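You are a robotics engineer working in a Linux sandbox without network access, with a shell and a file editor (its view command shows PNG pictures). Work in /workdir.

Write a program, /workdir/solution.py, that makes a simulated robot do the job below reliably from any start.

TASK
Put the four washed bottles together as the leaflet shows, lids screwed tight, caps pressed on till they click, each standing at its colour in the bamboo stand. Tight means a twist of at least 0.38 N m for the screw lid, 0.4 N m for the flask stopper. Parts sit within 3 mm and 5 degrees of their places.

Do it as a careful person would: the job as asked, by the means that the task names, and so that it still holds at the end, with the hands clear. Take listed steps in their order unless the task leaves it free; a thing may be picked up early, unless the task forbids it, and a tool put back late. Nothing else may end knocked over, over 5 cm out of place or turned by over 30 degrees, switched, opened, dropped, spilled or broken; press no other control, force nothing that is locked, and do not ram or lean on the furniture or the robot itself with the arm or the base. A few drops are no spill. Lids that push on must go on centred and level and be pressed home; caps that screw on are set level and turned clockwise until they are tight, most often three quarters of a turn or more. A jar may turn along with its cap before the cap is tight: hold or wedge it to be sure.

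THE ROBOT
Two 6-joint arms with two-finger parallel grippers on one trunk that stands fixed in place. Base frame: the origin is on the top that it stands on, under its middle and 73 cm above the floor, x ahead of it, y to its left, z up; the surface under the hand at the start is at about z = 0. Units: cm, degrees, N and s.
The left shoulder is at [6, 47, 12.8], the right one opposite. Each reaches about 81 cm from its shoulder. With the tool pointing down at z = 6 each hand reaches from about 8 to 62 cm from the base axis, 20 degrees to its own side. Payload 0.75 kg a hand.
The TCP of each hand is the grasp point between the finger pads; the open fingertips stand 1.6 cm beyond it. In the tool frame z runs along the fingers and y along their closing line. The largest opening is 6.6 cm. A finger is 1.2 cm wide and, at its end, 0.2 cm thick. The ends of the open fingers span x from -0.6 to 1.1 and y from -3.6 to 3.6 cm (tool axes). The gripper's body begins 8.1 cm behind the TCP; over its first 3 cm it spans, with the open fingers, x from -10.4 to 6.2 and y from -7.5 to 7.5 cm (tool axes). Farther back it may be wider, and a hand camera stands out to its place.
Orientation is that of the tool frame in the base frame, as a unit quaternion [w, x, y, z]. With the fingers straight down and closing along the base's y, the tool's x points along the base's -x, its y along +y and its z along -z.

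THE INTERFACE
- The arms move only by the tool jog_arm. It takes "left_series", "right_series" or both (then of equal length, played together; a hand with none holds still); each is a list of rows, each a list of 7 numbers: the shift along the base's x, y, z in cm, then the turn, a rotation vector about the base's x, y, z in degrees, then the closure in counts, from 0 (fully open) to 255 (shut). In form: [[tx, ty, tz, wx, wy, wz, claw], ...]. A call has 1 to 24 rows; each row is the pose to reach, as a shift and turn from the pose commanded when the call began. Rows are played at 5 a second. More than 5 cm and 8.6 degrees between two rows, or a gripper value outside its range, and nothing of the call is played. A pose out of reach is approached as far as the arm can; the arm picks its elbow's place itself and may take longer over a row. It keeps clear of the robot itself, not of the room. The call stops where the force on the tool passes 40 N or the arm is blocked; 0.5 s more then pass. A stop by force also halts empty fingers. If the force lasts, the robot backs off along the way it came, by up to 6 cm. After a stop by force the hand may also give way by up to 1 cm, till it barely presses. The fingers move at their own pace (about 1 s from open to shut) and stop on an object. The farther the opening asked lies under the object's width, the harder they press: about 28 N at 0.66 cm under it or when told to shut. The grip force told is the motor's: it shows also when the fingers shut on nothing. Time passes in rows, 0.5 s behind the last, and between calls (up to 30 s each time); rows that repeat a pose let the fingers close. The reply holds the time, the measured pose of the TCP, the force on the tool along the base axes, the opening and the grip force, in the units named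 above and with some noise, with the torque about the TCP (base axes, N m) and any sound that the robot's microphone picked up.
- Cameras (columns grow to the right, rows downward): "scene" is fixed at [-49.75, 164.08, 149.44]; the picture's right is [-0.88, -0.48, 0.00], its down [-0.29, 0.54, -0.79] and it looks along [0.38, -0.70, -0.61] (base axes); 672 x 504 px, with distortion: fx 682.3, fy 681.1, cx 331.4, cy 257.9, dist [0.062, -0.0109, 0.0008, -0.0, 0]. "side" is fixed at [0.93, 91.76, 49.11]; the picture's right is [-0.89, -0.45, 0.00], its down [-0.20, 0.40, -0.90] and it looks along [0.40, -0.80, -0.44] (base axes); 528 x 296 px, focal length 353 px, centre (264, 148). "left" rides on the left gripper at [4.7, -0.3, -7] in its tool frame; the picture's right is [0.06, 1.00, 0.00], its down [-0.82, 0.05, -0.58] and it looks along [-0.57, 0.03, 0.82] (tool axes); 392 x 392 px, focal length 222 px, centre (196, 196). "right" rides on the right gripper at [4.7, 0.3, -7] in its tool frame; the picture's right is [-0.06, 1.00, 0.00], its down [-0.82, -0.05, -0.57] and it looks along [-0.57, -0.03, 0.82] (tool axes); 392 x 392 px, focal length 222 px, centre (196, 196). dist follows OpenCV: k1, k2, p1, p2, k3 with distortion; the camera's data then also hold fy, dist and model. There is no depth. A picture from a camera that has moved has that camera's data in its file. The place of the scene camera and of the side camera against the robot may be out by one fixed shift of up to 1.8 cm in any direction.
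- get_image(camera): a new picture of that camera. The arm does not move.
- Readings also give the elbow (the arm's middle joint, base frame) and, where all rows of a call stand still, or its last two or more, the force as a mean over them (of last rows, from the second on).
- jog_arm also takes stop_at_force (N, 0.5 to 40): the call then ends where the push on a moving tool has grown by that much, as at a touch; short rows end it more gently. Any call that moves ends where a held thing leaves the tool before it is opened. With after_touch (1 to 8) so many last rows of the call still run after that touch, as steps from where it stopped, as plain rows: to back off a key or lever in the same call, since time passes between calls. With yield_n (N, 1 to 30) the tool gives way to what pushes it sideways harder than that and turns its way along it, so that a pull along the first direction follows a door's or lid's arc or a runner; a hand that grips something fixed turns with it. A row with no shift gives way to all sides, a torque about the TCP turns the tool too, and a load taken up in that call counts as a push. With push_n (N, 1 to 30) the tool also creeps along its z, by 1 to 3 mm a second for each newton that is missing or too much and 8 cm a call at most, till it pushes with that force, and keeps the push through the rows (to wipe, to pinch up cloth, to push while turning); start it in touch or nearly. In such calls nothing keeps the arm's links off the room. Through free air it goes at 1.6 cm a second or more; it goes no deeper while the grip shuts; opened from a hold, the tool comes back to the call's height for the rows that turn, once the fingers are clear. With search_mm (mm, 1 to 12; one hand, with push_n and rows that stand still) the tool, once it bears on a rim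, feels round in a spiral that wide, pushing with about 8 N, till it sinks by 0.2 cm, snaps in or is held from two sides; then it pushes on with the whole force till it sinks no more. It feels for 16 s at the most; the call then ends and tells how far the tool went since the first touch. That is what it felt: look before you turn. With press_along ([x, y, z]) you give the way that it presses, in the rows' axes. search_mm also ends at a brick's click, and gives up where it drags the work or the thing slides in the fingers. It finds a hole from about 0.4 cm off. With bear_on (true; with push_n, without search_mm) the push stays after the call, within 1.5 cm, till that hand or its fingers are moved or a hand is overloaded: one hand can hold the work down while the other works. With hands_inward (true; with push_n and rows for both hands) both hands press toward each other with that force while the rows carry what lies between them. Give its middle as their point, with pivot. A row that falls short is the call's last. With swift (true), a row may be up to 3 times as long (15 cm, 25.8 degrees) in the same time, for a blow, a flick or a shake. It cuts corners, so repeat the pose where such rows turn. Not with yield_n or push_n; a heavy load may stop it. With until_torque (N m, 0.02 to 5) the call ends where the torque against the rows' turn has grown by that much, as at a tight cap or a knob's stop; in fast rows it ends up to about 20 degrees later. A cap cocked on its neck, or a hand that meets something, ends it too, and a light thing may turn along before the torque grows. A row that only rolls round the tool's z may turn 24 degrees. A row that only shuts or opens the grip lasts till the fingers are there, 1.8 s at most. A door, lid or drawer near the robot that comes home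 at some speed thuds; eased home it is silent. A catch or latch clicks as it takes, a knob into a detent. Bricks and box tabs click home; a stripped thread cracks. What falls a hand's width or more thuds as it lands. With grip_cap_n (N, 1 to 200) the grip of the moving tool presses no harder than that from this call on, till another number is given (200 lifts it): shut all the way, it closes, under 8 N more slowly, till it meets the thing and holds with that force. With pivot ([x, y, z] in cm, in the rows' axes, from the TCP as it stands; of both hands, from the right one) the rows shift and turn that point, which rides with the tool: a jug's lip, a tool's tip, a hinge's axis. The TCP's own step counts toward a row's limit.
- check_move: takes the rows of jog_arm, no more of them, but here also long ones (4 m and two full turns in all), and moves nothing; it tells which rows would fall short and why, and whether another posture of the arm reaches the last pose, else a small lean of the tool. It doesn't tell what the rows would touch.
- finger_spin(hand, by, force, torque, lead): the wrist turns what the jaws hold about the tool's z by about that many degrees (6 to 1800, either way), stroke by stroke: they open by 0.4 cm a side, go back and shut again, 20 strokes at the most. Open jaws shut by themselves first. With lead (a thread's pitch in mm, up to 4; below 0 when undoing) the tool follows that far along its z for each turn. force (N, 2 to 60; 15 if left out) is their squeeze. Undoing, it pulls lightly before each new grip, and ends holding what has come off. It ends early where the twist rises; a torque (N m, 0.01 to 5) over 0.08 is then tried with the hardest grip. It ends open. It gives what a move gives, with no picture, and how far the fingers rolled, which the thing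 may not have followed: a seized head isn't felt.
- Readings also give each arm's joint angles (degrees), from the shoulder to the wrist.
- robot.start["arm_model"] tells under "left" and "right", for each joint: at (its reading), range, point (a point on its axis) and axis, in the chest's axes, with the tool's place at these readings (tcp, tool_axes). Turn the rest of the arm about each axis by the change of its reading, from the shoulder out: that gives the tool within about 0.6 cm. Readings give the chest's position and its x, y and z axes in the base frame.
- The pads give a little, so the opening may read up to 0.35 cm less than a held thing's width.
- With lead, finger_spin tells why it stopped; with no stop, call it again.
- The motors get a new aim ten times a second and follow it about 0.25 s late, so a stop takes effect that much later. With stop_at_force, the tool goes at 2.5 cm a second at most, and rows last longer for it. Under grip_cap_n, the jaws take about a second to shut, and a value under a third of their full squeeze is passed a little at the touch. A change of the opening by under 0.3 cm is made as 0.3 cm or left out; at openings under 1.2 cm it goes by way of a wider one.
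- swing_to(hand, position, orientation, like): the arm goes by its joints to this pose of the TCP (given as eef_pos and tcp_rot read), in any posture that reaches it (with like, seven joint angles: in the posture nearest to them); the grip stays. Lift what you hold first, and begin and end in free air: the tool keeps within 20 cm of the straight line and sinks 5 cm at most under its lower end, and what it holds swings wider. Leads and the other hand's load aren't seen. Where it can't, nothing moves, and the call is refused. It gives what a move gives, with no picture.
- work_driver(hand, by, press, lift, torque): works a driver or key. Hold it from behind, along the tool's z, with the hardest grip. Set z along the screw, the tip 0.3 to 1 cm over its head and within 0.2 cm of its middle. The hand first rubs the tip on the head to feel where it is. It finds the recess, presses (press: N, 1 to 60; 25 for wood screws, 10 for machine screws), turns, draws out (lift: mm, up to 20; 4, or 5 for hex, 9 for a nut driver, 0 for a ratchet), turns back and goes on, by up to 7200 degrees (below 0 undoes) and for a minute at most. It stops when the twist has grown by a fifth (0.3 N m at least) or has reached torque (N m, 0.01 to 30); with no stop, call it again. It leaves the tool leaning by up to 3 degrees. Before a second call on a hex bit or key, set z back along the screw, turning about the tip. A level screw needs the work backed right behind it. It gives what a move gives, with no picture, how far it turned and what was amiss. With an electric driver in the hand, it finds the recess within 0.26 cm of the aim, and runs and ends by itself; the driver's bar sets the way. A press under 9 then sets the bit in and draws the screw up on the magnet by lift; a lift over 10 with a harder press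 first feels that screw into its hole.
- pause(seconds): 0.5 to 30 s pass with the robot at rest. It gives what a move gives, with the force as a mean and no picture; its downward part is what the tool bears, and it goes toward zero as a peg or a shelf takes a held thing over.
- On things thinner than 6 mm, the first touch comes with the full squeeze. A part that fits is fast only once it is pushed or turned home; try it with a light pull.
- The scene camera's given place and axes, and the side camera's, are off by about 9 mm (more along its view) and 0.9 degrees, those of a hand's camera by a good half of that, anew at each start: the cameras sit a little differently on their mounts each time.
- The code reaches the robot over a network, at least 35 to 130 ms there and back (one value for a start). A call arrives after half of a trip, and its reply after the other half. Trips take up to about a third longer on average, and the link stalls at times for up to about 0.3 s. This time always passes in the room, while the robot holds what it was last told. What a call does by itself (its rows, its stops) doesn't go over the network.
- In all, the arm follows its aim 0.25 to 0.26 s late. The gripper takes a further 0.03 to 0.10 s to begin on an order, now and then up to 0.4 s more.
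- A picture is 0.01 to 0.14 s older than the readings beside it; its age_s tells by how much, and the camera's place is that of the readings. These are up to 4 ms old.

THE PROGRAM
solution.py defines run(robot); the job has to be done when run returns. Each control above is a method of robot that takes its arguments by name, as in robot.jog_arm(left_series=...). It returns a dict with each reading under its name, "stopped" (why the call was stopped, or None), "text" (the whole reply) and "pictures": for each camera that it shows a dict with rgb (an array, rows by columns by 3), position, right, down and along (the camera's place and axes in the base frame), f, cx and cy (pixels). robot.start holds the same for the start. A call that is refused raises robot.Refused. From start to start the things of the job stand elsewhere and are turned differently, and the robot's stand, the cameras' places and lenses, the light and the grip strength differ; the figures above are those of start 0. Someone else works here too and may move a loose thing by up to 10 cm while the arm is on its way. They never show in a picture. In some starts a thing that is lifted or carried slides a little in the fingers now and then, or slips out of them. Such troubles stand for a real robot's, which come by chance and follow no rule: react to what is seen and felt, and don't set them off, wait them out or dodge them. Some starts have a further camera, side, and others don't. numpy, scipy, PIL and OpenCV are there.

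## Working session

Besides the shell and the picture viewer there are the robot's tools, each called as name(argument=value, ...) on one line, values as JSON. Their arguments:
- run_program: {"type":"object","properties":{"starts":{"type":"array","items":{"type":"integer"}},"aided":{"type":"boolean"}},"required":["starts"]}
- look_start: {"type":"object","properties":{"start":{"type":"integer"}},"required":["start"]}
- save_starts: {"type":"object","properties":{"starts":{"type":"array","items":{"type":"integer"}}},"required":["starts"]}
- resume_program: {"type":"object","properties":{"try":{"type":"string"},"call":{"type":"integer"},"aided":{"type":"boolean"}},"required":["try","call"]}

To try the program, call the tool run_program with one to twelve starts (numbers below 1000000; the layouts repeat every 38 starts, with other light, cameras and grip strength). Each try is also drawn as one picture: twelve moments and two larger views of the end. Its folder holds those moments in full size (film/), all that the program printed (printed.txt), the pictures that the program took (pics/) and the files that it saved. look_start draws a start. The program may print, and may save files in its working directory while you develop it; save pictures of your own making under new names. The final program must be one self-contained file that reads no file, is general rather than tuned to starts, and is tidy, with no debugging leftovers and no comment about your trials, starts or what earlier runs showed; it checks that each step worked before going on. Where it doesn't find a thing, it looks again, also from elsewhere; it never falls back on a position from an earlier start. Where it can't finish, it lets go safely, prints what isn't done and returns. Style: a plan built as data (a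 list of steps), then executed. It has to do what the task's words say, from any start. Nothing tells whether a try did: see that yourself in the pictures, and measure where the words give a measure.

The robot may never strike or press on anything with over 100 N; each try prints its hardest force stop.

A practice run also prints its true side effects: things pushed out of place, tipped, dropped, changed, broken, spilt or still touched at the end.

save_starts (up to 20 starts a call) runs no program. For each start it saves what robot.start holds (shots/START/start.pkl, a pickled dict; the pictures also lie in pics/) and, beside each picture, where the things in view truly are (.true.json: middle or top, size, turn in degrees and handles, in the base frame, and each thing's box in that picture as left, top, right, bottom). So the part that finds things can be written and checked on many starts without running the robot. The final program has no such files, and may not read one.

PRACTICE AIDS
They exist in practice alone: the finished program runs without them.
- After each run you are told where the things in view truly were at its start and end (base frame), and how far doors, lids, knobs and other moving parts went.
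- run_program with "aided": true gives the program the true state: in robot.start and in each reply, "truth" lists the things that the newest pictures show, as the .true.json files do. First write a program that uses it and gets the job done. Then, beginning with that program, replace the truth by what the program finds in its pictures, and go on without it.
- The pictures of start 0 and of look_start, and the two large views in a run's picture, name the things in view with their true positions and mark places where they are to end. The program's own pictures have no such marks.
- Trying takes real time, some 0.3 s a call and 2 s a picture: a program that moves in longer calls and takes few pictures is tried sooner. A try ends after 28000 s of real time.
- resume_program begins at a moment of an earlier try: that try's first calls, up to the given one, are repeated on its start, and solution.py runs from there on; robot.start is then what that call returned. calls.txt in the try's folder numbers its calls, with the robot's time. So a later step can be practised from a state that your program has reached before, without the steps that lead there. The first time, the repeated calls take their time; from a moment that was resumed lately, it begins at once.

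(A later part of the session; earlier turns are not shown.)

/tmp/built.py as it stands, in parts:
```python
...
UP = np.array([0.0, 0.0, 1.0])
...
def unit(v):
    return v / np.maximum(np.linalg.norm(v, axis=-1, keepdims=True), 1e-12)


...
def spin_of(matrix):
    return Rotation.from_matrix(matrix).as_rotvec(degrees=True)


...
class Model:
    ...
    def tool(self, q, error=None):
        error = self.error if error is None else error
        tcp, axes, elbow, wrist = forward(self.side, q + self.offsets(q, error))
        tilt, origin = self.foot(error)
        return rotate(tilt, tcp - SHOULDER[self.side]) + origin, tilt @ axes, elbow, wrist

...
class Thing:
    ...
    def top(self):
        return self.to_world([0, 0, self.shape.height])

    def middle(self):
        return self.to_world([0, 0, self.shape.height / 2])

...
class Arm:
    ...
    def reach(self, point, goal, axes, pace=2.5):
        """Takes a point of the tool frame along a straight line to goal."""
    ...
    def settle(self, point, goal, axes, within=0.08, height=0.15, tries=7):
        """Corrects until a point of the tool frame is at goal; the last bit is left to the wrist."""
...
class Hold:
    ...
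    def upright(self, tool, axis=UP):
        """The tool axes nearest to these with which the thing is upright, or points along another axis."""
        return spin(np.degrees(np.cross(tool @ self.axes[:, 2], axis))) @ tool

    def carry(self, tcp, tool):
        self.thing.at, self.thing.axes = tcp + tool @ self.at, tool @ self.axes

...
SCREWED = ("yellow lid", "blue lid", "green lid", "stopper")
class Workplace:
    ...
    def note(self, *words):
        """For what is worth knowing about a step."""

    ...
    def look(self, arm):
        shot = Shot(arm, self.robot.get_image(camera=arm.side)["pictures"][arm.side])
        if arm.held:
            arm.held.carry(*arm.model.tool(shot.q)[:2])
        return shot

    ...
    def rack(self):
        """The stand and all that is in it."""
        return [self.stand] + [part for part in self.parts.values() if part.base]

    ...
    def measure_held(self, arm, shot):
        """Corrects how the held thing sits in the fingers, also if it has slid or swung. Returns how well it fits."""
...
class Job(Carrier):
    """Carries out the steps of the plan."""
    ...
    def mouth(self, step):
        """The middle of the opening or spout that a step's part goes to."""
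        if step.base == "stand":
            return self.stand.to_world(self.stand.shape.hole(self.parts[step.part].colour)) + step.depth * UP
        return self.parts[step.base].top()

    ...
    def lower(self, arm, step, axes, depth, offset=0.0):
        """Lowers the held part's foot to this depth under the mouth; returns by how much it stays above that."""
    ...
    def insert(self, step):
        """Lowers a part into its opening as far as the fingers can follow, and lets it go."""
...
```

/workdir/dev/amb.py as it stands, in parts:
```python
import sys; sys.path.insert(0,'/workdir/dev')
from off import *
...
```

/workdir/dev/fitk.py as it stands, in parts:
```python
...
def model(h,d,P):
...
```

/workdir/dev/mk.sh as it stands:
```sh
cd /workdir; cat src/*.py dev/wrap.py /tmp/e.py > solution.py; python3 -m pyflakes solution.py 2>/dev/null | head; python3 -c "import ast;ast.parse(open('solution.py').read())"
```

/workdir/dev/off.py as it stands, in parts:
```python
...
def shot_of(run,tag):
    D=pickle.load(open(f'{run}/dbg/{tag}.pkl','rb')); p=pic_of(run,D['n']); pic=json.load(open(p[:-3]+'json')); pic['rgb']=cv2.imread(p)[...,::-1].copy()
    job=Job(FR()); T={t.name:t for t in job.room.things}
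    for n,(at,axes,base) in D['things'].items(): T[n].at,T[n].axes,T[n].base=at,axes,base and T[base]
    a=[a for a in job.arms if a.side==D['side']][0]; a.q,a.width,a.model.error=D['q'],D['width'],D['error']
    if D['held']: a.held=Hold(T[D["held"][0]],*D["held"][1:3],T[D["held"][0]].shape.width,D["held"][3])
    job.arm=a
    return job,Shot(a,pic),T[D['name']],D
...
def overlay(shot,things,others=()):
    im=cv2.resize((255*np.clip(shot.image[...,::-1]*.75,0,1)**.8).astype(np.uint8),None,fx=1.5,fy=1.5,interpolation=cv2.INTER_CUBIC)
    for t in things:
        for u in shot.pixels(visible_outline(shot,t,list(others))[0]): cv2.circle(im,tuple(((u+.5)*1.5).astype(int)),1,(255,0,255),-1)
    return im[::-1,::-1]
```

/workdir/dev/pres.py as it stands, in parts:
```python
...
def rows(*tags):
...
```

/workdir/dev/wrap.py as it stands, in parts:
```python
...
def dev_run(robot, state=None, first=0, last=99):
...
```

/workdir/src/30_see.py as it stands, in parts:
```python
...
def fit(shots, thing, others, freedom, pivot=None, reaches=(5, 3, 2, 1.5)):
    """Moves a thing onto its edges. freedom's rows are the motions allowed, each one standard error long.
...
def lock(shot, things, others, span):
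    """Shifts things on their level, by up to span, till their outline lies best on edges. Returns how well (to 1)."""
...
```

```bash
cd /workdir; cut -c1-170 runs/040_start79/notes.txt | head -60
```

```text
 344  421.0 STEP yellow lid
 344  421.0 plan yellow lid 0.16 left 8.00 None
 347  425.7 measure yellow lid [0.09 -0.01 0.03] 0.62 116.03 0.79 
 353  430.8 measure yellow lid [0.01 0.01 0.05] 0.43 96.39 0.58 
 354  432.6 gripped yellow lid 5.26 5.40 [-0.05 -0.01 0.08]
 356  434.0 held yellow lid [-0.01 0.00 0.02] [-0.00 0.53 0.00] 0.67 
 358  437.8 held yellow lid [0.00 -0.01 0.01] [0.14 0.21 -0.02] 0.66 
 358  437.8 rack [-0.05 -0.05 0.00]
 358  437.8 rack [0.05 -0.05 0.00]
 358  437.8 measure filter bottle [0.02 -0.02 0.04] 0.43 34.00 0.61 | true [0.30 0.14 -0.04] tilt 0 yaw -27.0
 363  442.3 held yellow lid [0.16 -0.06 -0.09] [-0.61 9.06 0.08] 0.35 
 363  442.3 TROUBLE the yellow lid has shifted in the fingers
 368  450.0 held yellow lid [-0.01 0.02 0.01] [-0.05 0.62 0.02] 0.41 
 370  452.5 set down yellow lid [38.51 46.49 0.35] 0.31
 373  455.1 measure yellow lid [0.19 -0.11 0.11] 0.55 104.31 0.70 
 375  459.5 measure stand [-0.83 0.74 0.06] 0.55 57.26 0.77 | true [0.39 0.09 -0.11] tilt 0 yaw 86.0
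 377  463.0 search yellow lid [38.63 46.41 0.00] [0.00 0.00 1.00] 0.74
 377  463.0 plan yellow lid 0.62 left 8.00 None
 379  465.7 measure yellow lid [0.04 -0.09 -0.05] 0.63 106.78 0.73 
 382  468.2 measure yellow lid [0.08 -0.03 0.07] 0.44 80.29 0.48 
 383  470.0 gripped yellow lid 5.29 5.40 [-0.09 0.05 -0.11]
 385  471.4 held yellow lid [0.05 0.00 0.01] [-0.06 0.61 0.01] 0.65 
 387  475.6 held yellow lid [0.02 -0.01 0.02] [0.01 0.19 -0.00] 0.68 
 387  475.6 rack [0.00 -0.03 0.00]
 387  475.6 rack [0.26 -0.13 0.00]
 387  475.6 measure filter bottle [-0.10 0.05 0.11] 0.46 42.92 0.65 | true [0.27 0.11 -0.11] tilt 0 yaw -28.0
 390  478.3 held yellow lid [0.01 -0.01 -0.01] [0.07 0.04 -0.01] 0.64 
 390  478.3 measure filter bottle [-0.03 0.00 -0.01] 0.48 37.28 0.60 | true [0.31 0.11 -0.10] tilt 0 yaw -28.0
 391  479.9 lower yellow lid [0.18 -0.25 0.82] [4.30 -3.20 15.90]
 395  484.0 lower yellow lid [0.13 -0.21 0.93] [3.60 -4.80 8.20]
 397  486.3 lower yellow lid [0.22 -0.25 0.77] [2.40 -2.60 18.90]
 401  490.4 lower yellow lid [0.28 -0.30 0.83] [3.70 -2.80 17.50]
 405  494.5 lower yellow lid [0.35 -0.18 0.77] [1.90 -1.10 17.20]
 410  499.4 lower yellow lid [0.25 -0.17 0.75] [3.80 -3.40 12.60]
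 414  503.6 lower yellow lid [0.18 -0.40 0.82] [2.00 -3.90 17.90]
 420  509.3 lower yellow lid [0.10 -0.08 0.61] [2.60 -2.30 17.90]
 424  513.6 lower yellow lid [0.26 -0.14 0.68] [5.00 -4.40 13.40]
 427  517.3 lower yellow lid [0.05 -0.24 1.30] [4.90 -3.60 11.70]
 429  519.8 lower yellow lid [0.02 -0.11 0.51] [2.70 -3.20 14.90]
 430  520.8 set on [-0.54 0.09 -0.35]
 434  524.2 measure filter bottle [0.06 0.03 -0.06] 0.48 31.15 0.60 | true [0.35 0.08 -0.04] tilt 0 yaw -30.0
 434  524.2 inspect yellow lid [0.55 -0.55 0.04] 1.24 0.20 0.28 
 436  526.0 measure filter bottle [0.00 0.00 0.00] 0.00 0.00 0.00 | true [0.35 0.08 -0.04] tilt 0 yaw -30.0
 436  526.0 inspect yellow lid [0.76 -0.37 0.27] 1.67 0.22 0.32 
 438  528.1 measure filter bottle [0.00 0.00 0.00] 0.00 0.00 0.00 | true [0.35 0.08 -0.04] tilt 0 yaw -30.0
 438  528.1 inspect yellow lid [0.75 -0.34 0.18] 1.71 0.23 0.28 
 440  531.2 measure filter bottle [0.00 0.00 0.00] 0.00 0.00 0.00 | true [0.35 0.08 -0.04] tilt 0 yaw -30.0
 440  531.2 inspect yellow lid [0.30 -0.07 -0.02] 1.12 0.20 0.27 
 442  533.4 search yellow lid [45.09 7.94 0.00] [0.00 0.00 1.00] 0.09
 444  535.7 search yellow lid [45.09 7.94 0.00] [0.00 0.00 1.00] 0.09
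 446  539.2 search yellow lid [42.89 5.69 0.00] [0.00 0.00 1.00] 0.20
 449  547.6 search yellow lid [42.89 5.69 0.00] [0.00 0.00 1.00] 0.20
 451  550.5 search yellow lid [43.38 5.02 0.00] [0.00 0.00 1.00] 0.19
 467  570.7 search yellow lid [42.63 6.72 0.00] [0.00 0.00 1.00] 0.23
 483  589.4 search yellow lid [57.39 55.83 0.00] [0.00 0.00 1.00] 0.08
 503  613.6 search yellow lid None None 0.00
 523  636.4 search yellow lid None None 0.00
 526  641.5 measure yellow lid [-0.05 -0.02 -0.16] 0.10 22.33 0.16 
 526  641.5 TROUBLE the yellow lid is not seen on its bottle
 529  646.6 measure stand [-0.26 0.13 0.23] 0.53 57.46 0.81 | true [0.45 0.04 -0.27] tilt 0 yaw 86.0
```

```bash
cd /workdir; python3 - <<'E'
import cv2,numpy as np
d='runs/040_start79/dbg/'
ims=[cv2.imread(d+p+'.jpg') for p in ['0382_measure','0387_held','0387_measure','0390_held','0390_measure','0434_inspect']]
cv2.imwrite('/tmp/m.png',np.vstack([np.hstack(ims[:3]),np.hstack(ims[3:])]))
E
grep -E "^(387|390|434|436) " runs/040_start79/truth.txt | head -2; python3 - <<'E'
for l in open('/workdir/runs/040_start79/truth.txt'):
    n,T=eval(l)
    if n in (382,385,387,390,434,436): print(n,[(t[0],t[1],t[3]) for t in T if t[0] in('screw lid','filter bottle','filter holder','carbon filter') and t[1][1]>14])
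E
```

```text
382 [('filter bottle', [37.5, 18.8, 9.3], 0), ('filter holder', [37.6, 18.7, 14.9], 0), ('carbon filter', [37.6, 18.7, 18.0], 0), ('screw lid', [41.0, 33.7, 2.2], 0)]
385 [('filter bottle', [37.5, 18.8, 9.3], 0), ('filter holder', [37.6, 18.7, 14.9], 0), ('carbon filter', [37.6, 18.7, 18.0], 0), ('screw lid', [41.0, 33.7, 2.2], 0)]
387 [('filter bottle', [37.5, 18.8, 9.3], 0), ('filter holder', [37.6, 18.7, 14.9], 0), ('carbon filter', [37.6, 18.7, 18.0], 0), ('screw lid', [41.0, 33.7, 2.2], 0)]
390 [('filter bottle', [37.5, 18.8, 9.3], 0), ('filter holder', [37.6, 18.7, 14.9], 0), ('carbon filter', [37.6, 18.7, 18.0], 0), ('screw lid', [41.0, 33.7, 2.2], 0)]
434 [('filter bottle', [37.6, 18.8, 9.3], 0), ('filter holder', [37.6, 18.8, 14.9], 0), ('carbon filter', [37.5, 18.8, 18.0], 0), ('screw lid', [41.0, 33.7, 2.2], 0)]
436 [('filter bottle', [37.6, 18.8, 9.3], 0), ('filter holder', [37.6, 18.8, 14.9], 0), ('carbon filter', [37.5, 18.8, 18.0], 0), ('screw lid', [41.0, 33.7, 2.2], 0)]
```

View /tmp/m.png

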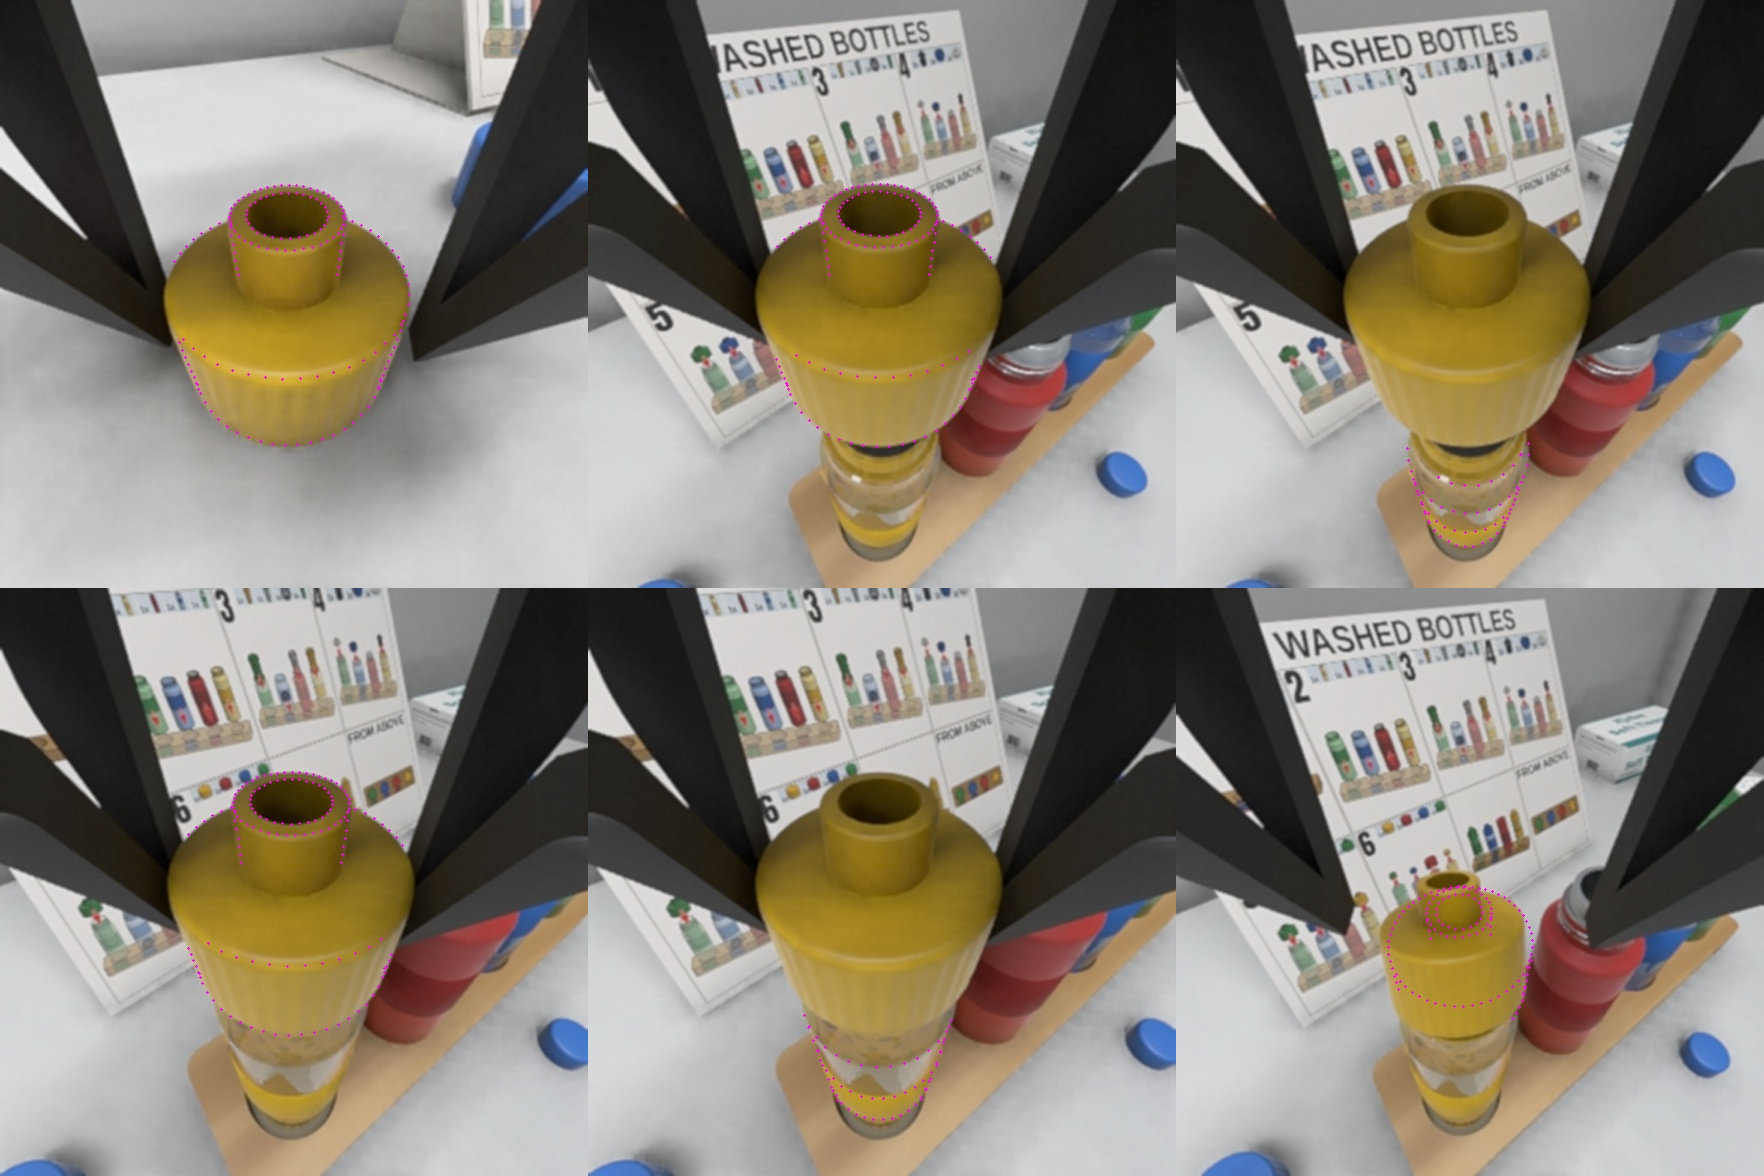

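```bash
cd /workdir; cat > /tmp/t2.py <<'E'
import sys; sys.path.insert(0,'/workdir/dev')
from off import *
run='runs/040_start79'; ims=[]
for tag in ('0358_measure','0387_measure','0390_measure','0434_measure'):
    job,shot,mark,D=shot_of(run,tag)
    others=[t for t in job.room.things if t.at is not None]
    print(tag,'q',shot.q,'eye',shot.eye,'bottle',mark.at)
    for t in job.rack():
        p=replace(t); o=[x for x in others if x is not t]
        m=lock(shot,[p],o,.5)
        c,s,v=fit([shot],p,o,np.diag([.4,.4,.3,2,2,1 if t is job.stand else 0]),p.top(),(3,2,1.5))
        if c>15: print('   ',t.name,'top',p.top()-t.top(),'foot',p.at-t.at,'turn',spin_of(p.axes@t.axes.T),'%.2f %d %.2f'%(m,c,s))
    ims.append(overlay(shot,job.rack(),others)[250:,150:])
cv2.imwrite('/tmp/m.png',cv2.resize(np.vstack([np.hstack(ims[:2]),np.hstack(ims[2:])]),None,fx=1.8,fy=1.8,interpolation=cv2.INTER_CUBIC))
E
python3 /tmp/t2.py; grep -E "STEP|lower|measure filter|measure stand" runs/039_start79/notes.txt | sed -n 1,200p | awk '$1<345' | grep -A9 -E "STEP (filter|carbon)" | cut -c1-150
```

```text
0358_measure q [43.27  6.56 77.77 -2.81 86.28 -1.59] eye [ 32.81  22.33  31.13] bottle [ 37.18  18.68   0.80]
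    stand top [-0.07  0.12  0.01] foot [-0.06  0.10  0.01] turn [-0.26 -0.24  0.05] 0.76 63 0.95
    tea flask top [-0.26 -0.04 -0.17] foot [-0.16 -0.01 -0.17] turn [ 0.12 -0.33  0.00] 0.57 40 0.66
    mixer bottle top [ 0.01  0.03 -0.03] foot [-0.01  0.06 -0.03] turn [ 0.10  0.05  0.00] 0.50 25 0.84
    filter bottle top [ 0.03 -0.03  0.03] foot [-0.01 -0.01  0.03] turn [ 0.05  0.14  0.00] 0.44 36 0.65
    tea basket top [-0.37  0.37 -0.04] foot [-0.37  0.34 -0.04] turn [-0.19  0.02 -0.01] 0.42 17 0.61
0387_measure q [43.18  6.61 78.06 -2.64 85.69 -1.80] eye [ 32.90  22.28  30.93] bottle [ 37.32  18.64   0.80]
    stand top [-0.19  0.17  0.03] foot [-0.17  0.15  0.03] turn [-0.39 -0.31  0.07] 0.70 67 0.93
    tea flask top [-0.38  0.16 -0.16] foot [-0.30 -0.17 -0.15] turn [-1.16 -0.30  0.00] 0.55 43 0.71
    mixer bottle top [-0.11  0.13 -0.02] foot [-0.12  0.15 -0.02] turn [ 0.09  0.02 -0.00] 0.49 23 0.79
    filter bottle top [ 0.51 -0.46 -0.04] foot [ 0.40 -0.31 -0.04] turn [ 0.48  0.36  0.00] 0.46 37 0.69
0390_measure q [43.53  6.39 86.95 -3.12 77.00 -1.30] eye [ 32.77  22.17  26.44] bottle [ 37.23  18.69   0.91]
    stand top [-0.12  0.12 -0.07] foot [-0.10  0.11 -0.07] turn [-0.23 -0.29  0.05] 0.72 63 0.95
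    tea flask top [-0.27  0.09 -0.06] foot [-0.22  0.04 -0.06] turn [-0.17 -0.19  0.00] 0.62 33 0.74
    filter bottle top [-0.01 -0.01 -0.10] foot [-0.07  0.03 -0.10] turn [ 0.12  0.21 -0.00] 0.48 39 0.63
0434_measure q [44.02  4.21 81.97 -2.99 83.43 -0.61] eye [ 31.81  22.55  30.48] bottle [ 37.19  18.69   0.90]
    stand top [-0.08  0.11 -0.03] foot [-0.07  0.08 -0.03] turn [-0.43 -0.10 -0.09] 0.68 63 0.88
    tea flask top [-0.21  0.03 -0.07] foot [-0.18  0.05 -0.07] turn [ 0.08 -0.13 -0.00] 0.62 45 0.74
    filter bottle top [ 0.07  0.03 -0.11] foot [ 0.03  0.02 -0.11] turn [-0.04  0.13 -0.00] 0.48 29 0.57
    yellow lid top [ 0.39 -0.22  0.05] foot [ 0.25 -0.13  0.05] turn [ 1.13  1.73  0.00] 0.15 35 0.24
    tea basket top [-0.35  0.27  0.02] foot [-0.23  0.34  0.02] turn [ 0.52 -0.90  0.00] 0.56 24 0.79
 125  160.5 STEP filter bottle
 128  167.6 measure filter bottle [-0.01 0.01 -0.00] 0.61 87.16 0.67 | true [0.27 0.09 0.00] tilt 0 yaw -96.0
 132  171.1 measure filter bottle [-0.02 -0.01 0.03] 0.54 95.08 0.59 | true [0.29 0.10 -0.03] tilt 0 yaw -96.0
 142  183.0 measure filter bottle [-0.03 0.00 -0.00] 0.54 89.33 0.68 | true [0.38 0.06 0.00] tilt 0 yaw -59.0
 145  191.5 measure filter bottle [0.00 -0.06 -0.01] 0.58 108.72 0.81 | true [0.38 0.11 0.01] tilt 0 yaw -59.0
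 153  198.0 measure filter bottle [0.00 0.02 0.01] 0.55 119.31 0.71 | true [0.38 0.09 0.01] tilt 0 yaw -59.0
 158  205.2 measure stand [0.04 0.04 0.03] 0.74 90.66 0.97 | true [0.30 0.09 -0.03] tilt 0 yaw 86.0
 164  210.2 measure stand [-0.06 -0.00 -0.00] 0.71 60.02 0.97 | true [0.36 0.10 -0.02] tilt 0 yaw 86.0
 165  211.8 lower filter bottle [-0.02 0.10 -0.14] [5.90 -5.80 1.40]
 166  213.1 lower filter bottle [0.15 -0.11 0.12] [2.20 -1.30 3.00]
--
 169  215.7 STEP filter holder
 171  219.1 measure filter holder [0.03 0.01 -0.08] 0.66 128.46 0.87 | true [0.25 0.03 0.08] tilt 0 yaw 105.0
 175  222.5 measure filter holder [0.01 -0.00 -0.01] 0.57 133.65 0.70 | true [0.24 0.03 0.09] tilt 0 yaw 105.0
 180  229.4 measure filter bottle [0.14 -0.12 -0.01] 0.44 50.00 0.60 | true [0.28 0.14 0.01] tilt 0 yaw -27.0
 184  232.1 measure filter bottle [-0.02 -0.01 0.08] 0.42 48.87 0.57 | true [0.30 0.15 -0.07] tilt 0 yaw -27.0
 187  235.1 lower filter holder [-0.07 0.12 -0.01] [6.20 -5.00 2.60]
 188  237.3 lower filter holder [-0.14 0.03 -0.10] [2.40 -1.20 4.60]
 191  239.8 measure filter bottle [0.02 0.01 -0.03] 0.49 40.39 0.68 | true [0.28 0.14 -0.04] tilt 0 yaw -27.0
 191  239.8 STEP tea basket
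 207  257.2 lower tea basket [-0.07 0.02 0.00] [6.20 -10.10 2.40]
--
 259  317.0 STEP carbon filter
 287  353.9 measure filter holder [0.13 -0.12 0.08] 0.64 58.12 0.85 | true [0.26 0.09 -0.08] tilt 0 yaw 67.0
 290  356.5 measure filter holder [-0.04 -0.02 0.03] 0.58 52.64 0.77 | true [0.30 0.12 -0.10] tilt 0 yaw 67.0
 295  361.1 lower carbon filter [-0.07 0.01 0.05] [6.10 -6.20 3.80]
 296  362.7 lower carbon filter [-0.02 0.00 -0.18] [6.10 -6.80 2.40]
 299  365.8 measure filter holder [-0.03 0.02 -0.03] 0.51 22.71 0.69 | true [0.33 0.10 -0.08] tilt 0 yaw 67.0
 299  365.8 STEP strainer
 316  386.9 lower strainer [0.21 0.16 0.48] [5.50 9.20 2.70]
 319  389.4 STEP pip sieve
 338  414.4 lower pip sieve [0.04 -0.07 0.05] [6.60 -12.40 3.50]
 341  417.2 STEP carbon filter
 343  419.8 measure filter holder [0.06 -0.01 -0.03] 0.55 21.25 0.85 | true [0.33 0.02 0.02] tilt 0 yaw 67.0
 343  419.8 STEP yellow lid
```

View /tmp/m.png

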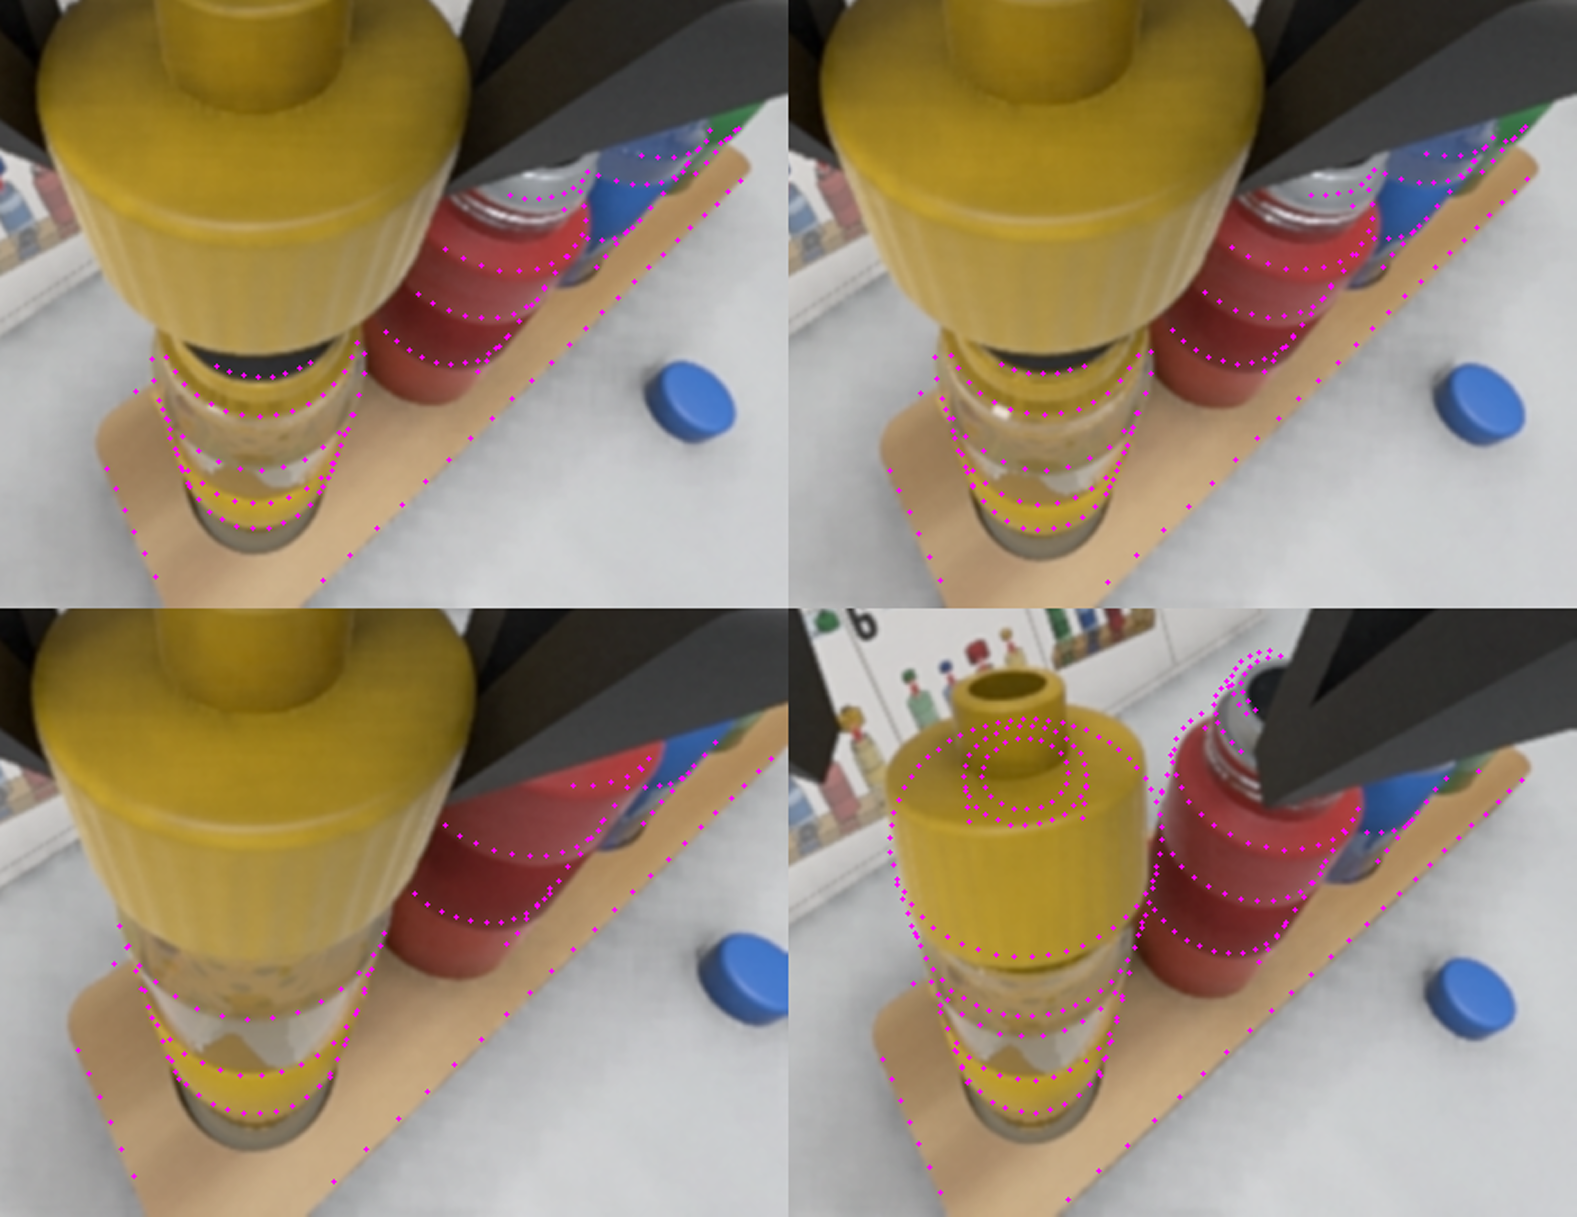

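```bash
cd /workdir; ls runs/*/truth.txt | tr '\n' ' ' | sed 's/runs\///g;s/\/truth.txt//g'; cat > /tmp/t3.py <<'E'
import sys; sys.path.insert(0,'/workdir/dev')
from off import *
import pres, collections
from multiprocessing import Pool
def tr(D,t):
    c=t.middle(); L=[x for x in D['truth'] or [] if 'centre' in x and abs(x['size'][2]-t.shape.height)<.25 and abs(x['size'][0]-2*t.shape.radius)<.25 and np.linalg.norm(x['centre']-c)<1.5]
    return np.array(L[0]['centre']) if L else None
def one(r):
    cv2.setNumThreads(1)
    job,shot,base,D=shot_of(r['run'],'%04d_measure'%r['n2'])
    held=job.arm.held.thing; job.arm.held.carry(*job.arm.model.tool(shot.q)[:2])
    a,b=tr(D,held),tr(D,base)
    if a is None or b is None: return None
    want=held.middle()+b-a
    fw=unit((base.top()-shot.eye)*[1,1,0]); F=np.array([fw,np.cross(UP,fw),UP])
    e1=F@(base.middle()-want); e2=F@(base.middle()+r['d2']-want)
    return r,e1,e2,job.arm.side
if __name__=='__main__':
    R=[r for r in pres.rows('03') if r['part'] in SCREWED and os.path.exists(r['run']+'/truth.txt') and os.path.exists(r['run']+'/dbg/%04d_measure.pkl'%r['n2'])]
    O=[o for o in map(one,R) if o]
    for r,e1,e2,s in O: print(r['run'][14:],r['n'],s[0],r['part'],'/',r['mark'],e1,e2,r['lowers'])
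E
python3 /tmp/t3.py
```

```text
030_start0 030_start1 030_start2 030_start20 030_start3 030_start4 030_start5 030_start7 031_start7 032_start0 032_start1 032_start10 032_start2 032_start3 032_start4 032_start5 032_start6 032_start8 032_start9 033_start9 034_start49 034_start50 034_start51 034_start52 034_start53 034_start54 035_start55 035_start56 035_start57 035_start58 035_start59 035_start60 035_start61 035_start62 035_start63 035_start64 035_start65 035_start66 036_start62 039_start79 040_start79 
```

```bash
cd /workdir; sed -i "s/pres.rows('03')/pres.rows('032','034','035','039','040')/" /tmp/t3.py; python3 /tmp/t3.py 2>&1 | tail -70; head -c 600 runs/035_start55/truth.txt
```

```text
032_start0 561 l blue lid / mixer bottle [ 0.13 -0.02  0.12] [ 0.04 -0.05  0.17] 1
032_start0 651 r green lid / pip sieve [-0.12  0.15 -0.01] [-0.03 -0.01 -0.06] 1
032_start1 527 l blue lid / mixer bottle [-0.02 -0.10  0.10] [-0.04 -0.05  0.10] 1
032_start1 590 l green lid / infuser bottle [ 0.09  0.07  0.06] [ 0.05  0.05  0.16] 1
032_start10 563 l blue lid / mixer bottle [ 0.02 -0.05  0.03] [ 0.02 -0.08  0.01] 1
032_start10 643 l green lid / pip sieve [-0.11  0.01 -0.09] [-0.03  0.05  0.00] 1
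032_start2 754 l blue lid / mixer bottle [ 0.02  0.10 -0.04] [ 0.03  0.06 -0.08] 1
032_start2 840 l green lid / infuser bottle [ 0.06 -0.06 -0.02] [ 0.08 -0.06 -0.09] 1
032_start3 502 l blue lid / mixer bottle [ 0.08  0.01  0.12] [ 0.07  0.01  0.12] 1
032_start3 632 r green lid / infuser bottle [ 0.12 -0.01 -0.01] [ 0.09  0.01 -0.04] 1
032_start4 531 l blue lid / mixer bottle [ 0.00  0.05  0.17] [-0.02  0.03  0.06] 1
032_start4 629 l green lid / infuser bottle [ 0.08  0.07  0.02] [ 0.05  0.04 -0.01] 1
032_start5 598 l blue lid / mixer bottle [ 0.01 -0.07 -0.01] [-0.02 -0.09 -0.03] 1
032_start5 685 l green lid / infuser bottle [ 0.07 -0.02  0.01] [ 0.09 -0.02 -0.07] 1
032_start6 740 l blue lid / mixer bottle [-0.05 -0.04  0.13] [-0.04 -0.02  0.10] 1
032_start6 805 l green lid / pip sieve [-0.07 -0.02 -0.08] [ 0.05  0.01 -0.01] 1
032_start8 527 l blue lid / mixer bottle [ 0.02  0.00  0.06] [-0.01 -0.03  0.02] 1
032_start8 606 l green lid / infuser bottle [ 0.04  0.04 -0.07] [ 0.07  0.03 -0.15] 1
035_start55 740 l blue lid / mixer bottle [ 0.06 -0.01 -0.01] [ 0.06 -0.02 -0.04] 1
035_start55 844 l green lid / infuser bottle [-0.01  0.02 -0.04] [-0.02  0.05 -0.13] 1
035_start56 518 r blue lid / mixer bottle [ 0.03  0.02 -0.03] [ 0.01  0.02  0.08] 1
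035_start56 640 r green lid / infuser bottle [ 0.08  0.06  0.15] [ 0.00  0.05  0.09] 1
035_start57 504 l blue lid / mixer bottle [-0.06  0.07 -0.01] [-0.04  0.06 -0.04] 1
035_start57 588 r green lid / infuser bottle [ 0.01 -0.06  0.14] [-0.00 -0.05  0.23] 1
035_start58 591 l blue lid / mixer bottle [-0.04  0.02  0.14] [-0.05  0.00  0.08] 1
035_start58 698 l green lid / pip sieve [ 0.04  0.07  0.01] [ 0.03  0.01  0.04] 1
035_start59 543 l blue lid / mixer bottle [ 0.02 -0.06  0.08] [ 0.03 -0.05  0.07] 1
035_start59 618 l green lid / pip sieve [-0.22  0.17  0.02] [ 0.06  0.05  0.04] 3
035_start60 536 l blue lid / mixer bottle [-0.04 -0.03  0.08] [-0.07 -0.02  0.14] 1
035_start60 673 r green lid / infuser bottle [ 0.01 -0.00  0.04] [ 0.02 -0.01  0.16] 1
035_start61 529 l blue lid / mixer bottle [ 0.10 -0.05 -0.09] [ 0.09 -0.05 -0.10] 1
035_start61 659 l green lid / pip sieve [ 0.01  0.09 -0.14] [ 0.06  0.05  0.04] 1
035_start63 500 l blue lid / strainer [ 0.05  0.08 -0.05] [ 0.03  0.05 -0.06] 1
035_start63 647 l green lid / infuser bottle [-0.02 -0.08  0.06] [-0.06 -0.06  0.14] 1
035_start64 493 l blue lid / mixer bottle [-0.04  0.09  0.06] [-0.08  0.10  0.11] 1
035_start64 572 l green lid / infuser bottle [-0.03  0.03 -0.02] [-0.04  0.02  0.09] 1
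035_start65 515 r blue lid / mixer bottle [ 0.01  0.03  0.12] [-0.03  0.03  0.14] 1
035_start65 631 r green lid / infuser bottle [-0.03 -0.02  0.16] [-0.10 -0.01  0.09] 1
035_start66 584 l blue lid / mixer bottle [ 0.01 -0.03  0.03] [-0.02 -0.02  0.10] 1
035_start66 667 l green lid / infuser bottle [-0.00  0.06  0.01] [-0.03  0.03  0.02] 1
(4, [('bamboo bottle stand', [40.5, 5.8, 1.7], [37.0, 9.4, 3.4], 0, -88.0), ('infuser bottle', [56.3, 31.4, 8.0], [5.6, 5.6, 16.0], 0, 77.0), ('fruit basket', [43.5, -20.0, 4.9], [4.7, 4.7, 9.7], 0, 43.0), ('pip sieve', [30.7, -3.1, 1.3], [4.2, 4.2, 2.5], 0, 140.0), ('mixer bottle', [53.5, -40.8, 7.5], [5.8, 5.8, 15.0], 0, -150.0), ('wire mixing ball', [22.6, -4.4, 1.8], [3.8, 3.8, 3.6], 0, -98.0), ('strainer', [44.2, -38.6, 1.3], [4.9, 4.9, 2.6], 0, -66.0), ('tea flask', [60.5, 40.7, 8.3], [5.8, 5.8, 16.5], 0, 54.0), ('tea basket', [24.6, 41.7, 3.6], [4.1, 4.1, 7.2], 0, -149.0), ('filter bott
```

```bash
cd /workdir; cat > /tmp/e.py <<'E'
def feel(self, arm, step, axes, depth):
    frame = np.array([unit(np.cross(axes[:, 1], UP)), axes[:, 1]]); self.note('frame', frame[0], frame[1])
    for off in [(0, 0)]:
        offset = np.array(off) @ frame
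        for d in (0.0, 0.3, 0.6, 0.9):
            self.lower(arm, step, axes, d, offset)
            h = arm.held; self.measure_held(arm, self.look(arm)); arm.held = h
        arm.reach(arm.held.at, self.mouth(step) + offset + 0.5 * UP, axes, 1.0)
        h = arm.held; self.measure_held(arm, self.look(arm)); arm.held = h
    raise KeyError
Job.feel_in = feel
def run(robot): dev_run(robot, '/workdir/runs/039_start79/state_12.pkl', first=12, last=13)
E
sh dev/mk.sh
```

```text
(no output)
```

resume_program(try="039_start79", call=343)

```text
start 79: the program ran to its end; ended at 447 s after 32 calls; force stops 0; side effects: wb yellow lid is still touched; picture: runs/041_start79/film.png
truly, at the start (base frame, cm): bamboo bottle stand middle [36.9, 5.4, 1.7], turned 86.0 degrees; infuser bottle middle [52.0, 33.8, 8.0], turned 2.0 degrees; fruit basket middle [24.9, 8.4, 4.9], turned -18.0 degrees; pip sieve middle [7.6, 24.6, 1.3], turned -79.0 degrees; mixer bottle middle [50.1, -35.8, 7.5], turned 65.0 degrees; wire mixing ball middle [17.7, 13.9, 1.8], turned -157.0 degrees; strainer middle [34.4, -31.3, 1.3], turned -88.0 degrees; tea flask middle [22.4, 60.2, 8.3], turned -37.0 degrees; tea basket middle [28.5, 39.9, 3.6], turned 18.0 degrees; filter bottle middle [44.8, -19.7, 8.5], turned -96.0 degrees; filter holder middle [61.8, 41.2, 4.1], turned 105.0 degrees; carbon filter middle [36.9, -21.7, 2.6], turned -49.0 degrees; screw lid middle [15.7, -9.6, 2.3], turned -108.0 degrees; spout cap middle [19.7, 24.7, 1.0], turned -73.0 degrees; screw lid middle [41.0, 33.7, 2.2], turned -150.0 degrees; spout cap middle [27.3, 1.3, 1.0], turned 116.0 degrees
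truly, at the end (base frame, cm): bamboo bottle stand middle [36.9, 5.4, 1.7], turned 86.0 degrees; infuser bottle middle [35.7, -8.1, 8.8], turned -42.0 degrees; fruit basket middle [35.8, -8.0, 13.2], turned -38.0 degrees; pip sieve middle [35.7, -8.0, 18.4], turned -56.0 degrees; mixer bottle middle [36.4, 1.0, 8.3], turned 109.0 degrees; strainer middle [36.3, 1.0, 15.7], turned -59.0 degrees; tea flask middle [36.7, 9.9, 9.1], turned -129.0 degrees; tea basket middle [36.7, 9.9, 14.9], turned -16.0 degrees; filter bottle middle [37.6, 18.9, 9.3], turned -28.0 degrees; filter holder middle [37.6, 19.0, 14.9], turned 66.0 degrees; carbon filter middle [37.6, 19.0, 18.0], turned 11.0 degrees; screw lid middle [15.7, -9.6, 2.3], turned -108.0 degrees; spout cap middle [19.7, 24.7, 1.0], turned -73.0 degrees; screw lid middle [41.0, 33.7, 2.2], turned -150.0 degrees; spout cap middle [27.3, 1.3, 1.0], turned 116.0 degrees; flask stopper middle [25.9, -26.4, 1.5], turned 95.0 degrees
372  tag)
                                 ~~~~~~~~~~~~~^^^^^^
  File "solution.py", line 2279, in carry_out
    return actions[step.action](step)
           ~~~~~~~~~~~~~~~~~~~~^^^^^^
  File "solution.py", line 2194, in screw
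    self.feel_in(arm, step, axes, THREAD_START + 0.1)
    ~~~~~~~~~~~~^^^^^^^^^^^^^^^^^^^^^^^^^^^^^^^^^^^^^
  File "solution.py", line 2420, in feel
    raise KeyError
KeyError
```

```bash
cd /workdir; cut -c1-170 runs/041_start79/notes.txt
```

```text
 344  421.0 STEP yellow lid
 344  421.0 plan yellow lid 0.16 left 8.00 None
 347  425.8 measure yellow lid [0.09 0.02 0.03] 0.62 116.78 0.80 
 354  431.7 measure yellow lid [-0.00 -0.02 0.05] 0.42 88.12 0.54 
 355  433.3 gripped yellow lid 5.26 5.40 [-0.07 -0.03 -0.07]
 357  434.7 held yellow lid [0.03 -0.00 0.04] [-0.09 0.64 0.01] 0.68 
 359  438.4 held yellow lid [0.00 -0.01 0.00] [0.05 0.24 -0.01] 0.67 
 359  438.4 rack [-0.05 -0.08 0.00]
 359  438.4 rack [0.05 -0.05 0.00]
 359  438.4 measure filter bottle [0.03 0.00 0.03] 0.45 38.09 0.68 
 362  441.4 held yellow lid [0.01 -0.01 -0.01] [0.07 0.02 -0.01] 0.66 
 362  441.4 measure filter bottle [0.01 0.05 0.02] 0.41 35.36 0.57 
 362  441.4 frame [0.74 -0.67 0.00] [0.67 0.74 0.00]
 363  442.3 lower yellow lid [0.07 -0.01 -0.11] [5.00 -4.50 2.40]
 364  442.3 held yellow lid [0.00 -0.00 -0.00] [0.04 0.01 -0.01] 0.66 
 365  443.2 lower yellow lid [0.05 0.07 0.08] [1.90 -2.50 0.50]
 366  443.2 held yellow lid [-0.00 -0.00 0.01] [0.06 0.01 -0.01] 0.66 
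 367  444.1 lower yellow lid [0.04 0.09 0.14] [2.30 -1.40 3.60]
 368  444.1 held yellow lid [-0.00 -0.00 0.00] [0.07 0.02 -0.01] 0.66 
 369  445.2 lower yellow lid [0.09 0.01 0.16] [0.40 0.10 2.80]
 370  445.2 held yellow lid [-0.00 0.00 0.00] [0.04 -0.00 -0.01] 0.65 
 372  446.5 held yellow lid [-0.01 -0.00 0.00] [0.03 -0.00 -0.00] 0.66 
== state x call 372 cpu 2
```

```bash
cd /workdir; cat > /tmp/e.py <<'E'
def feel(self, arm, step, axes, depth):
    frame = np.array([unit(np.cross(axes[:, 1], UP)), axes[:, 1]]); self.note('frame', frame[0], frame[1])
    for off in [(0.3, 0), (0.6, 0), (-0.3, 0), (-0.6, 0), (0, 0.35)]:
        offset = np.array(off) @ frame; self.note('OFF', np.array(off))
        axes = arm.held.upright(axes)
        arm.reach(arm.held.at, self.mouth(step) + offset + 0.5 * UP, axes, 1.0)
        arm.settle(arm.held.at, self.mouth(step) + offset + 0.5 * UP, axes, 0.07, 0.25, 4)
        self.lower(arm, step, axes, 0.9, offset)
        self.measure_held(arm, self.look(arm))
        arm.reach(arm.held.at, self.mouth(step) + offset + 0.5 * UP, arm.held.upright(axes), 1.0)
        self.measure_held(arm, self.look(arm))
    raise KeyError
Job.feel_in = feel
def run(robot): dev_run(robot, '/workdir/runs/039_start79/state_12.pkl', first=12, last=13)
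E
sh dev/mk.sh
```

```text
(no output)
```

resume_program(try="039_start79", call=343)

```text
start 79: the program ran to its end; ended at 463 s after 50 calls; force stops 0; side effects: wb yellow lid is still touched; picture: runs/042_start79/film.png
truly, at the start (base frame, cm): bamboo bottle stand middle [36.9, 5.4, 1.7], turned 86.0 degrees; infuser bottle middle [52.0, 33.8, 8.0], turned 2.0 degrees; fruit basket middle [24.9, 8.4, 4.9], turned -18.0 degrees; pip sieve middle [7.6, 24.6, 1.3], turned -79.0 degrees; mixer bottle middle [50.1, -35.8, 7.5], turned 65.0 degrees; wire mixing ball middle [17.7, 13.9, 1.8], turned -157.0 degrees; strainer middle [34.4, -31.3, 1.3], turned -88.0 degrees; tea flask middle [22.4, 60.2, 8.3], turned -37.0 degrees; tea basket middle [28.5, 39.9, 3.6], turned 18.0 degrees; filter bottle middle [44.8, -19.7, 8.5], turned -96.0 degrees; filter holder middle [61.8, 41.2, 4.1], turned 105.0 degrees; carbon filter middle [36.9, -21.7, 2.6], turned -49.0 degrees; screw lid middle [15.7, -9.6, 2.3], turned -108.0 degrees; spout cap middle [19.7, 24.7, 1.0], turned -73.0 degrees; screw lid middle [41.0, 33.7, 2.2], turned -150.0 degrees; spout cap middle [27.3, 1.3, 1.0], turned 116.0 degrees
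truly, at the end (base frame, cm): bamboo bottle stand middle [37.0, 5.4, 1.7], turned 86.0 degrees; infuser bottle middle [35.7, -8.0, 8.8], turned -42.0 degrees; fruit basket middle [35.8, -8.0, 13.2], turned -38.0 degrees; pip sieve middle [35.8, -8.0, 18.4], turned -56.0 degrees; mixer bottle middle [36.4, 1.0, 8.3], turned 109.0 degrees; strainer middle [36.3, 1.0, 15.7], turned -59.0 degrees; tea flask middle [36.8, 9.9, 9.1], turned -129.0 degrees; tea basket middle [36.7, 9.9, 14.9], turned -16.0 degrees; filter bottle middle [37.6, 19.1, 10.4], turned -30.0 degrees; filter holder middle [37.5, 19.2, 16.0], turned 62.0 degrees; carbon filter middle [37.4, 19.2, 19.1], turned 8.0 degrees; screw lid middle [15.7, -9.6, 2.3], turned -108.0 degrees; spout cap middle [19.7, 24.7, 1.0], turned -73.0 degrees; screw lid middle [41.0, 33.7, 2.2], turned -150.0 degrees; spout cap middle [27.3, 1.3, 1.0], turned 116.0 degrees; flask stopper middle [25.9, -26.4, 1.5], turned 95.0 degrees
390  tag)
                                 ~~~~~~~~~~~~~^^^^^^
  File "solution.py", line 2279, in carry_out
    return actions[step.action](step)
           ~~~~~~~~~~~~~~~~~~~~^^^^^^
  File "solution.py", line 2194, in screw
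    self.feel_in(arm, step, axes, THREAD_START + 0.1)
    ~~~~~~~~~~~~^^^^^^^^^^^^^^^^^^^^^^^^^^^^^^^^^^^^^
  File "solution.py", line 2422, in feel
    raise KeyError
KeyError
```

```bash
cd /workdir; cut -c1-170 runs/042_start79/notes.txt | tail -n +8; python3 - <<'E'
import cv2,numpy as np,glob
P=sorted(glob.glob('/workdir/runs/042_start79/dbg/*held.jpg'))[3:13]
ims=[cv2.imread(p)[130:520,120:470] for p in P]
for i,p in zip(ims,P): cv2.putText(i,p[-13:-9],(5,25),0,.8,(0,255,0),2)
while len(ims)<10: ims.append(ims[0]*0)
cv2.imwrite('/tmp/m.png',np.vstack([np.hstack(ims[0::2]),np.hstack(ims[1::2])]))
E
```

```text
 355  435.3 rack [0.00 -0.08 0.00]
 355  435.3 rack [0.03 -0.03 0.00]
 355  435.3 measure filter bottle [0.01 -0.00 0.06] 0.47 32.86 0.58 
 359  439.0 held yellow lid [0.01 -0.00 -0.01] [0.03 0.04 -0.00] 0.65 
 359  439.0 measure filter bottle [0.00 0.02 -0.03] 0.43 37.47 0.59 
 360  440.0 frame [0.74 -0.67 0.00] [0.67 0.74 0.01]
 360  440.0 OFF [0.30 0.00]
 362  442.1 lower yellow lid [0.05 -0.10 1.01] [5.00 -4.80 12.30]
 363  442.1 held yellow lid [0.06 -0.01 -0.04] [-0.19 3.07 0.04] 0.60 
 365  443.4 held yellow lid [-0.01 -0.00 0.01] [0.03 0.13 -0.01] 0.67 
 365  443.4 OFF [0.60 0.00]
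 367  445.8 lower yellow lid [0.14 -0.20 0.86] [2.30 -2.40 18.90]
 368  445.8 held yellow lid [0.12 0.02 -0.08] [-0.62 7.89 0.11] 0.68 
 370  447.6 held yellow lid [-0.01 -0.00 -0.00] [-0.04 -0.03 0.02] 0.65 
 370  447.6 OFF [-0.30 0.00]
 374  451.7 lower yellow lid [0.31 -0.22 0.95] [1.70 -3.10 19.70]
 375  451.7 held yellow lid [-0.02 -0.00 0.01] [0.21 -1.53 -0.08] 0.67 
 377  453.3 held yellow lid [0.00 0.00 -0.00] [-0.04 -0.10 0.01] 0.66 
 377  453.3 OFF [-0.60 0.00]
 379  455.3 lower yellow lid [0.14 -0.14 0.94] [6.10 -5.00 11.40]
 380  455.3 held yellow lid [-0.02 -0.00 0.01] [0.20 -1.16 -0.07] 0.65 
 382  456.9 held yellow lid [-0.01 0.00 0.00] [0.04 -0.71 -0.01] 0.65 
 382  456.9 OFF [0.00 0.35]
 387  461.7 lower yellow lid [-0.07 -0.10 0.05] [2.60 -3.10 7.50]
 388  461.7 held yellow lid [0.02 0.00 -0.01] [0.06 0.71 -0.02] 0.69 
 390  463.0 held yellow lid [-0.00 -0.00 0.01] [0.05 0.24 -0.01] 0.68 
== state x call 390 cpu 3
```

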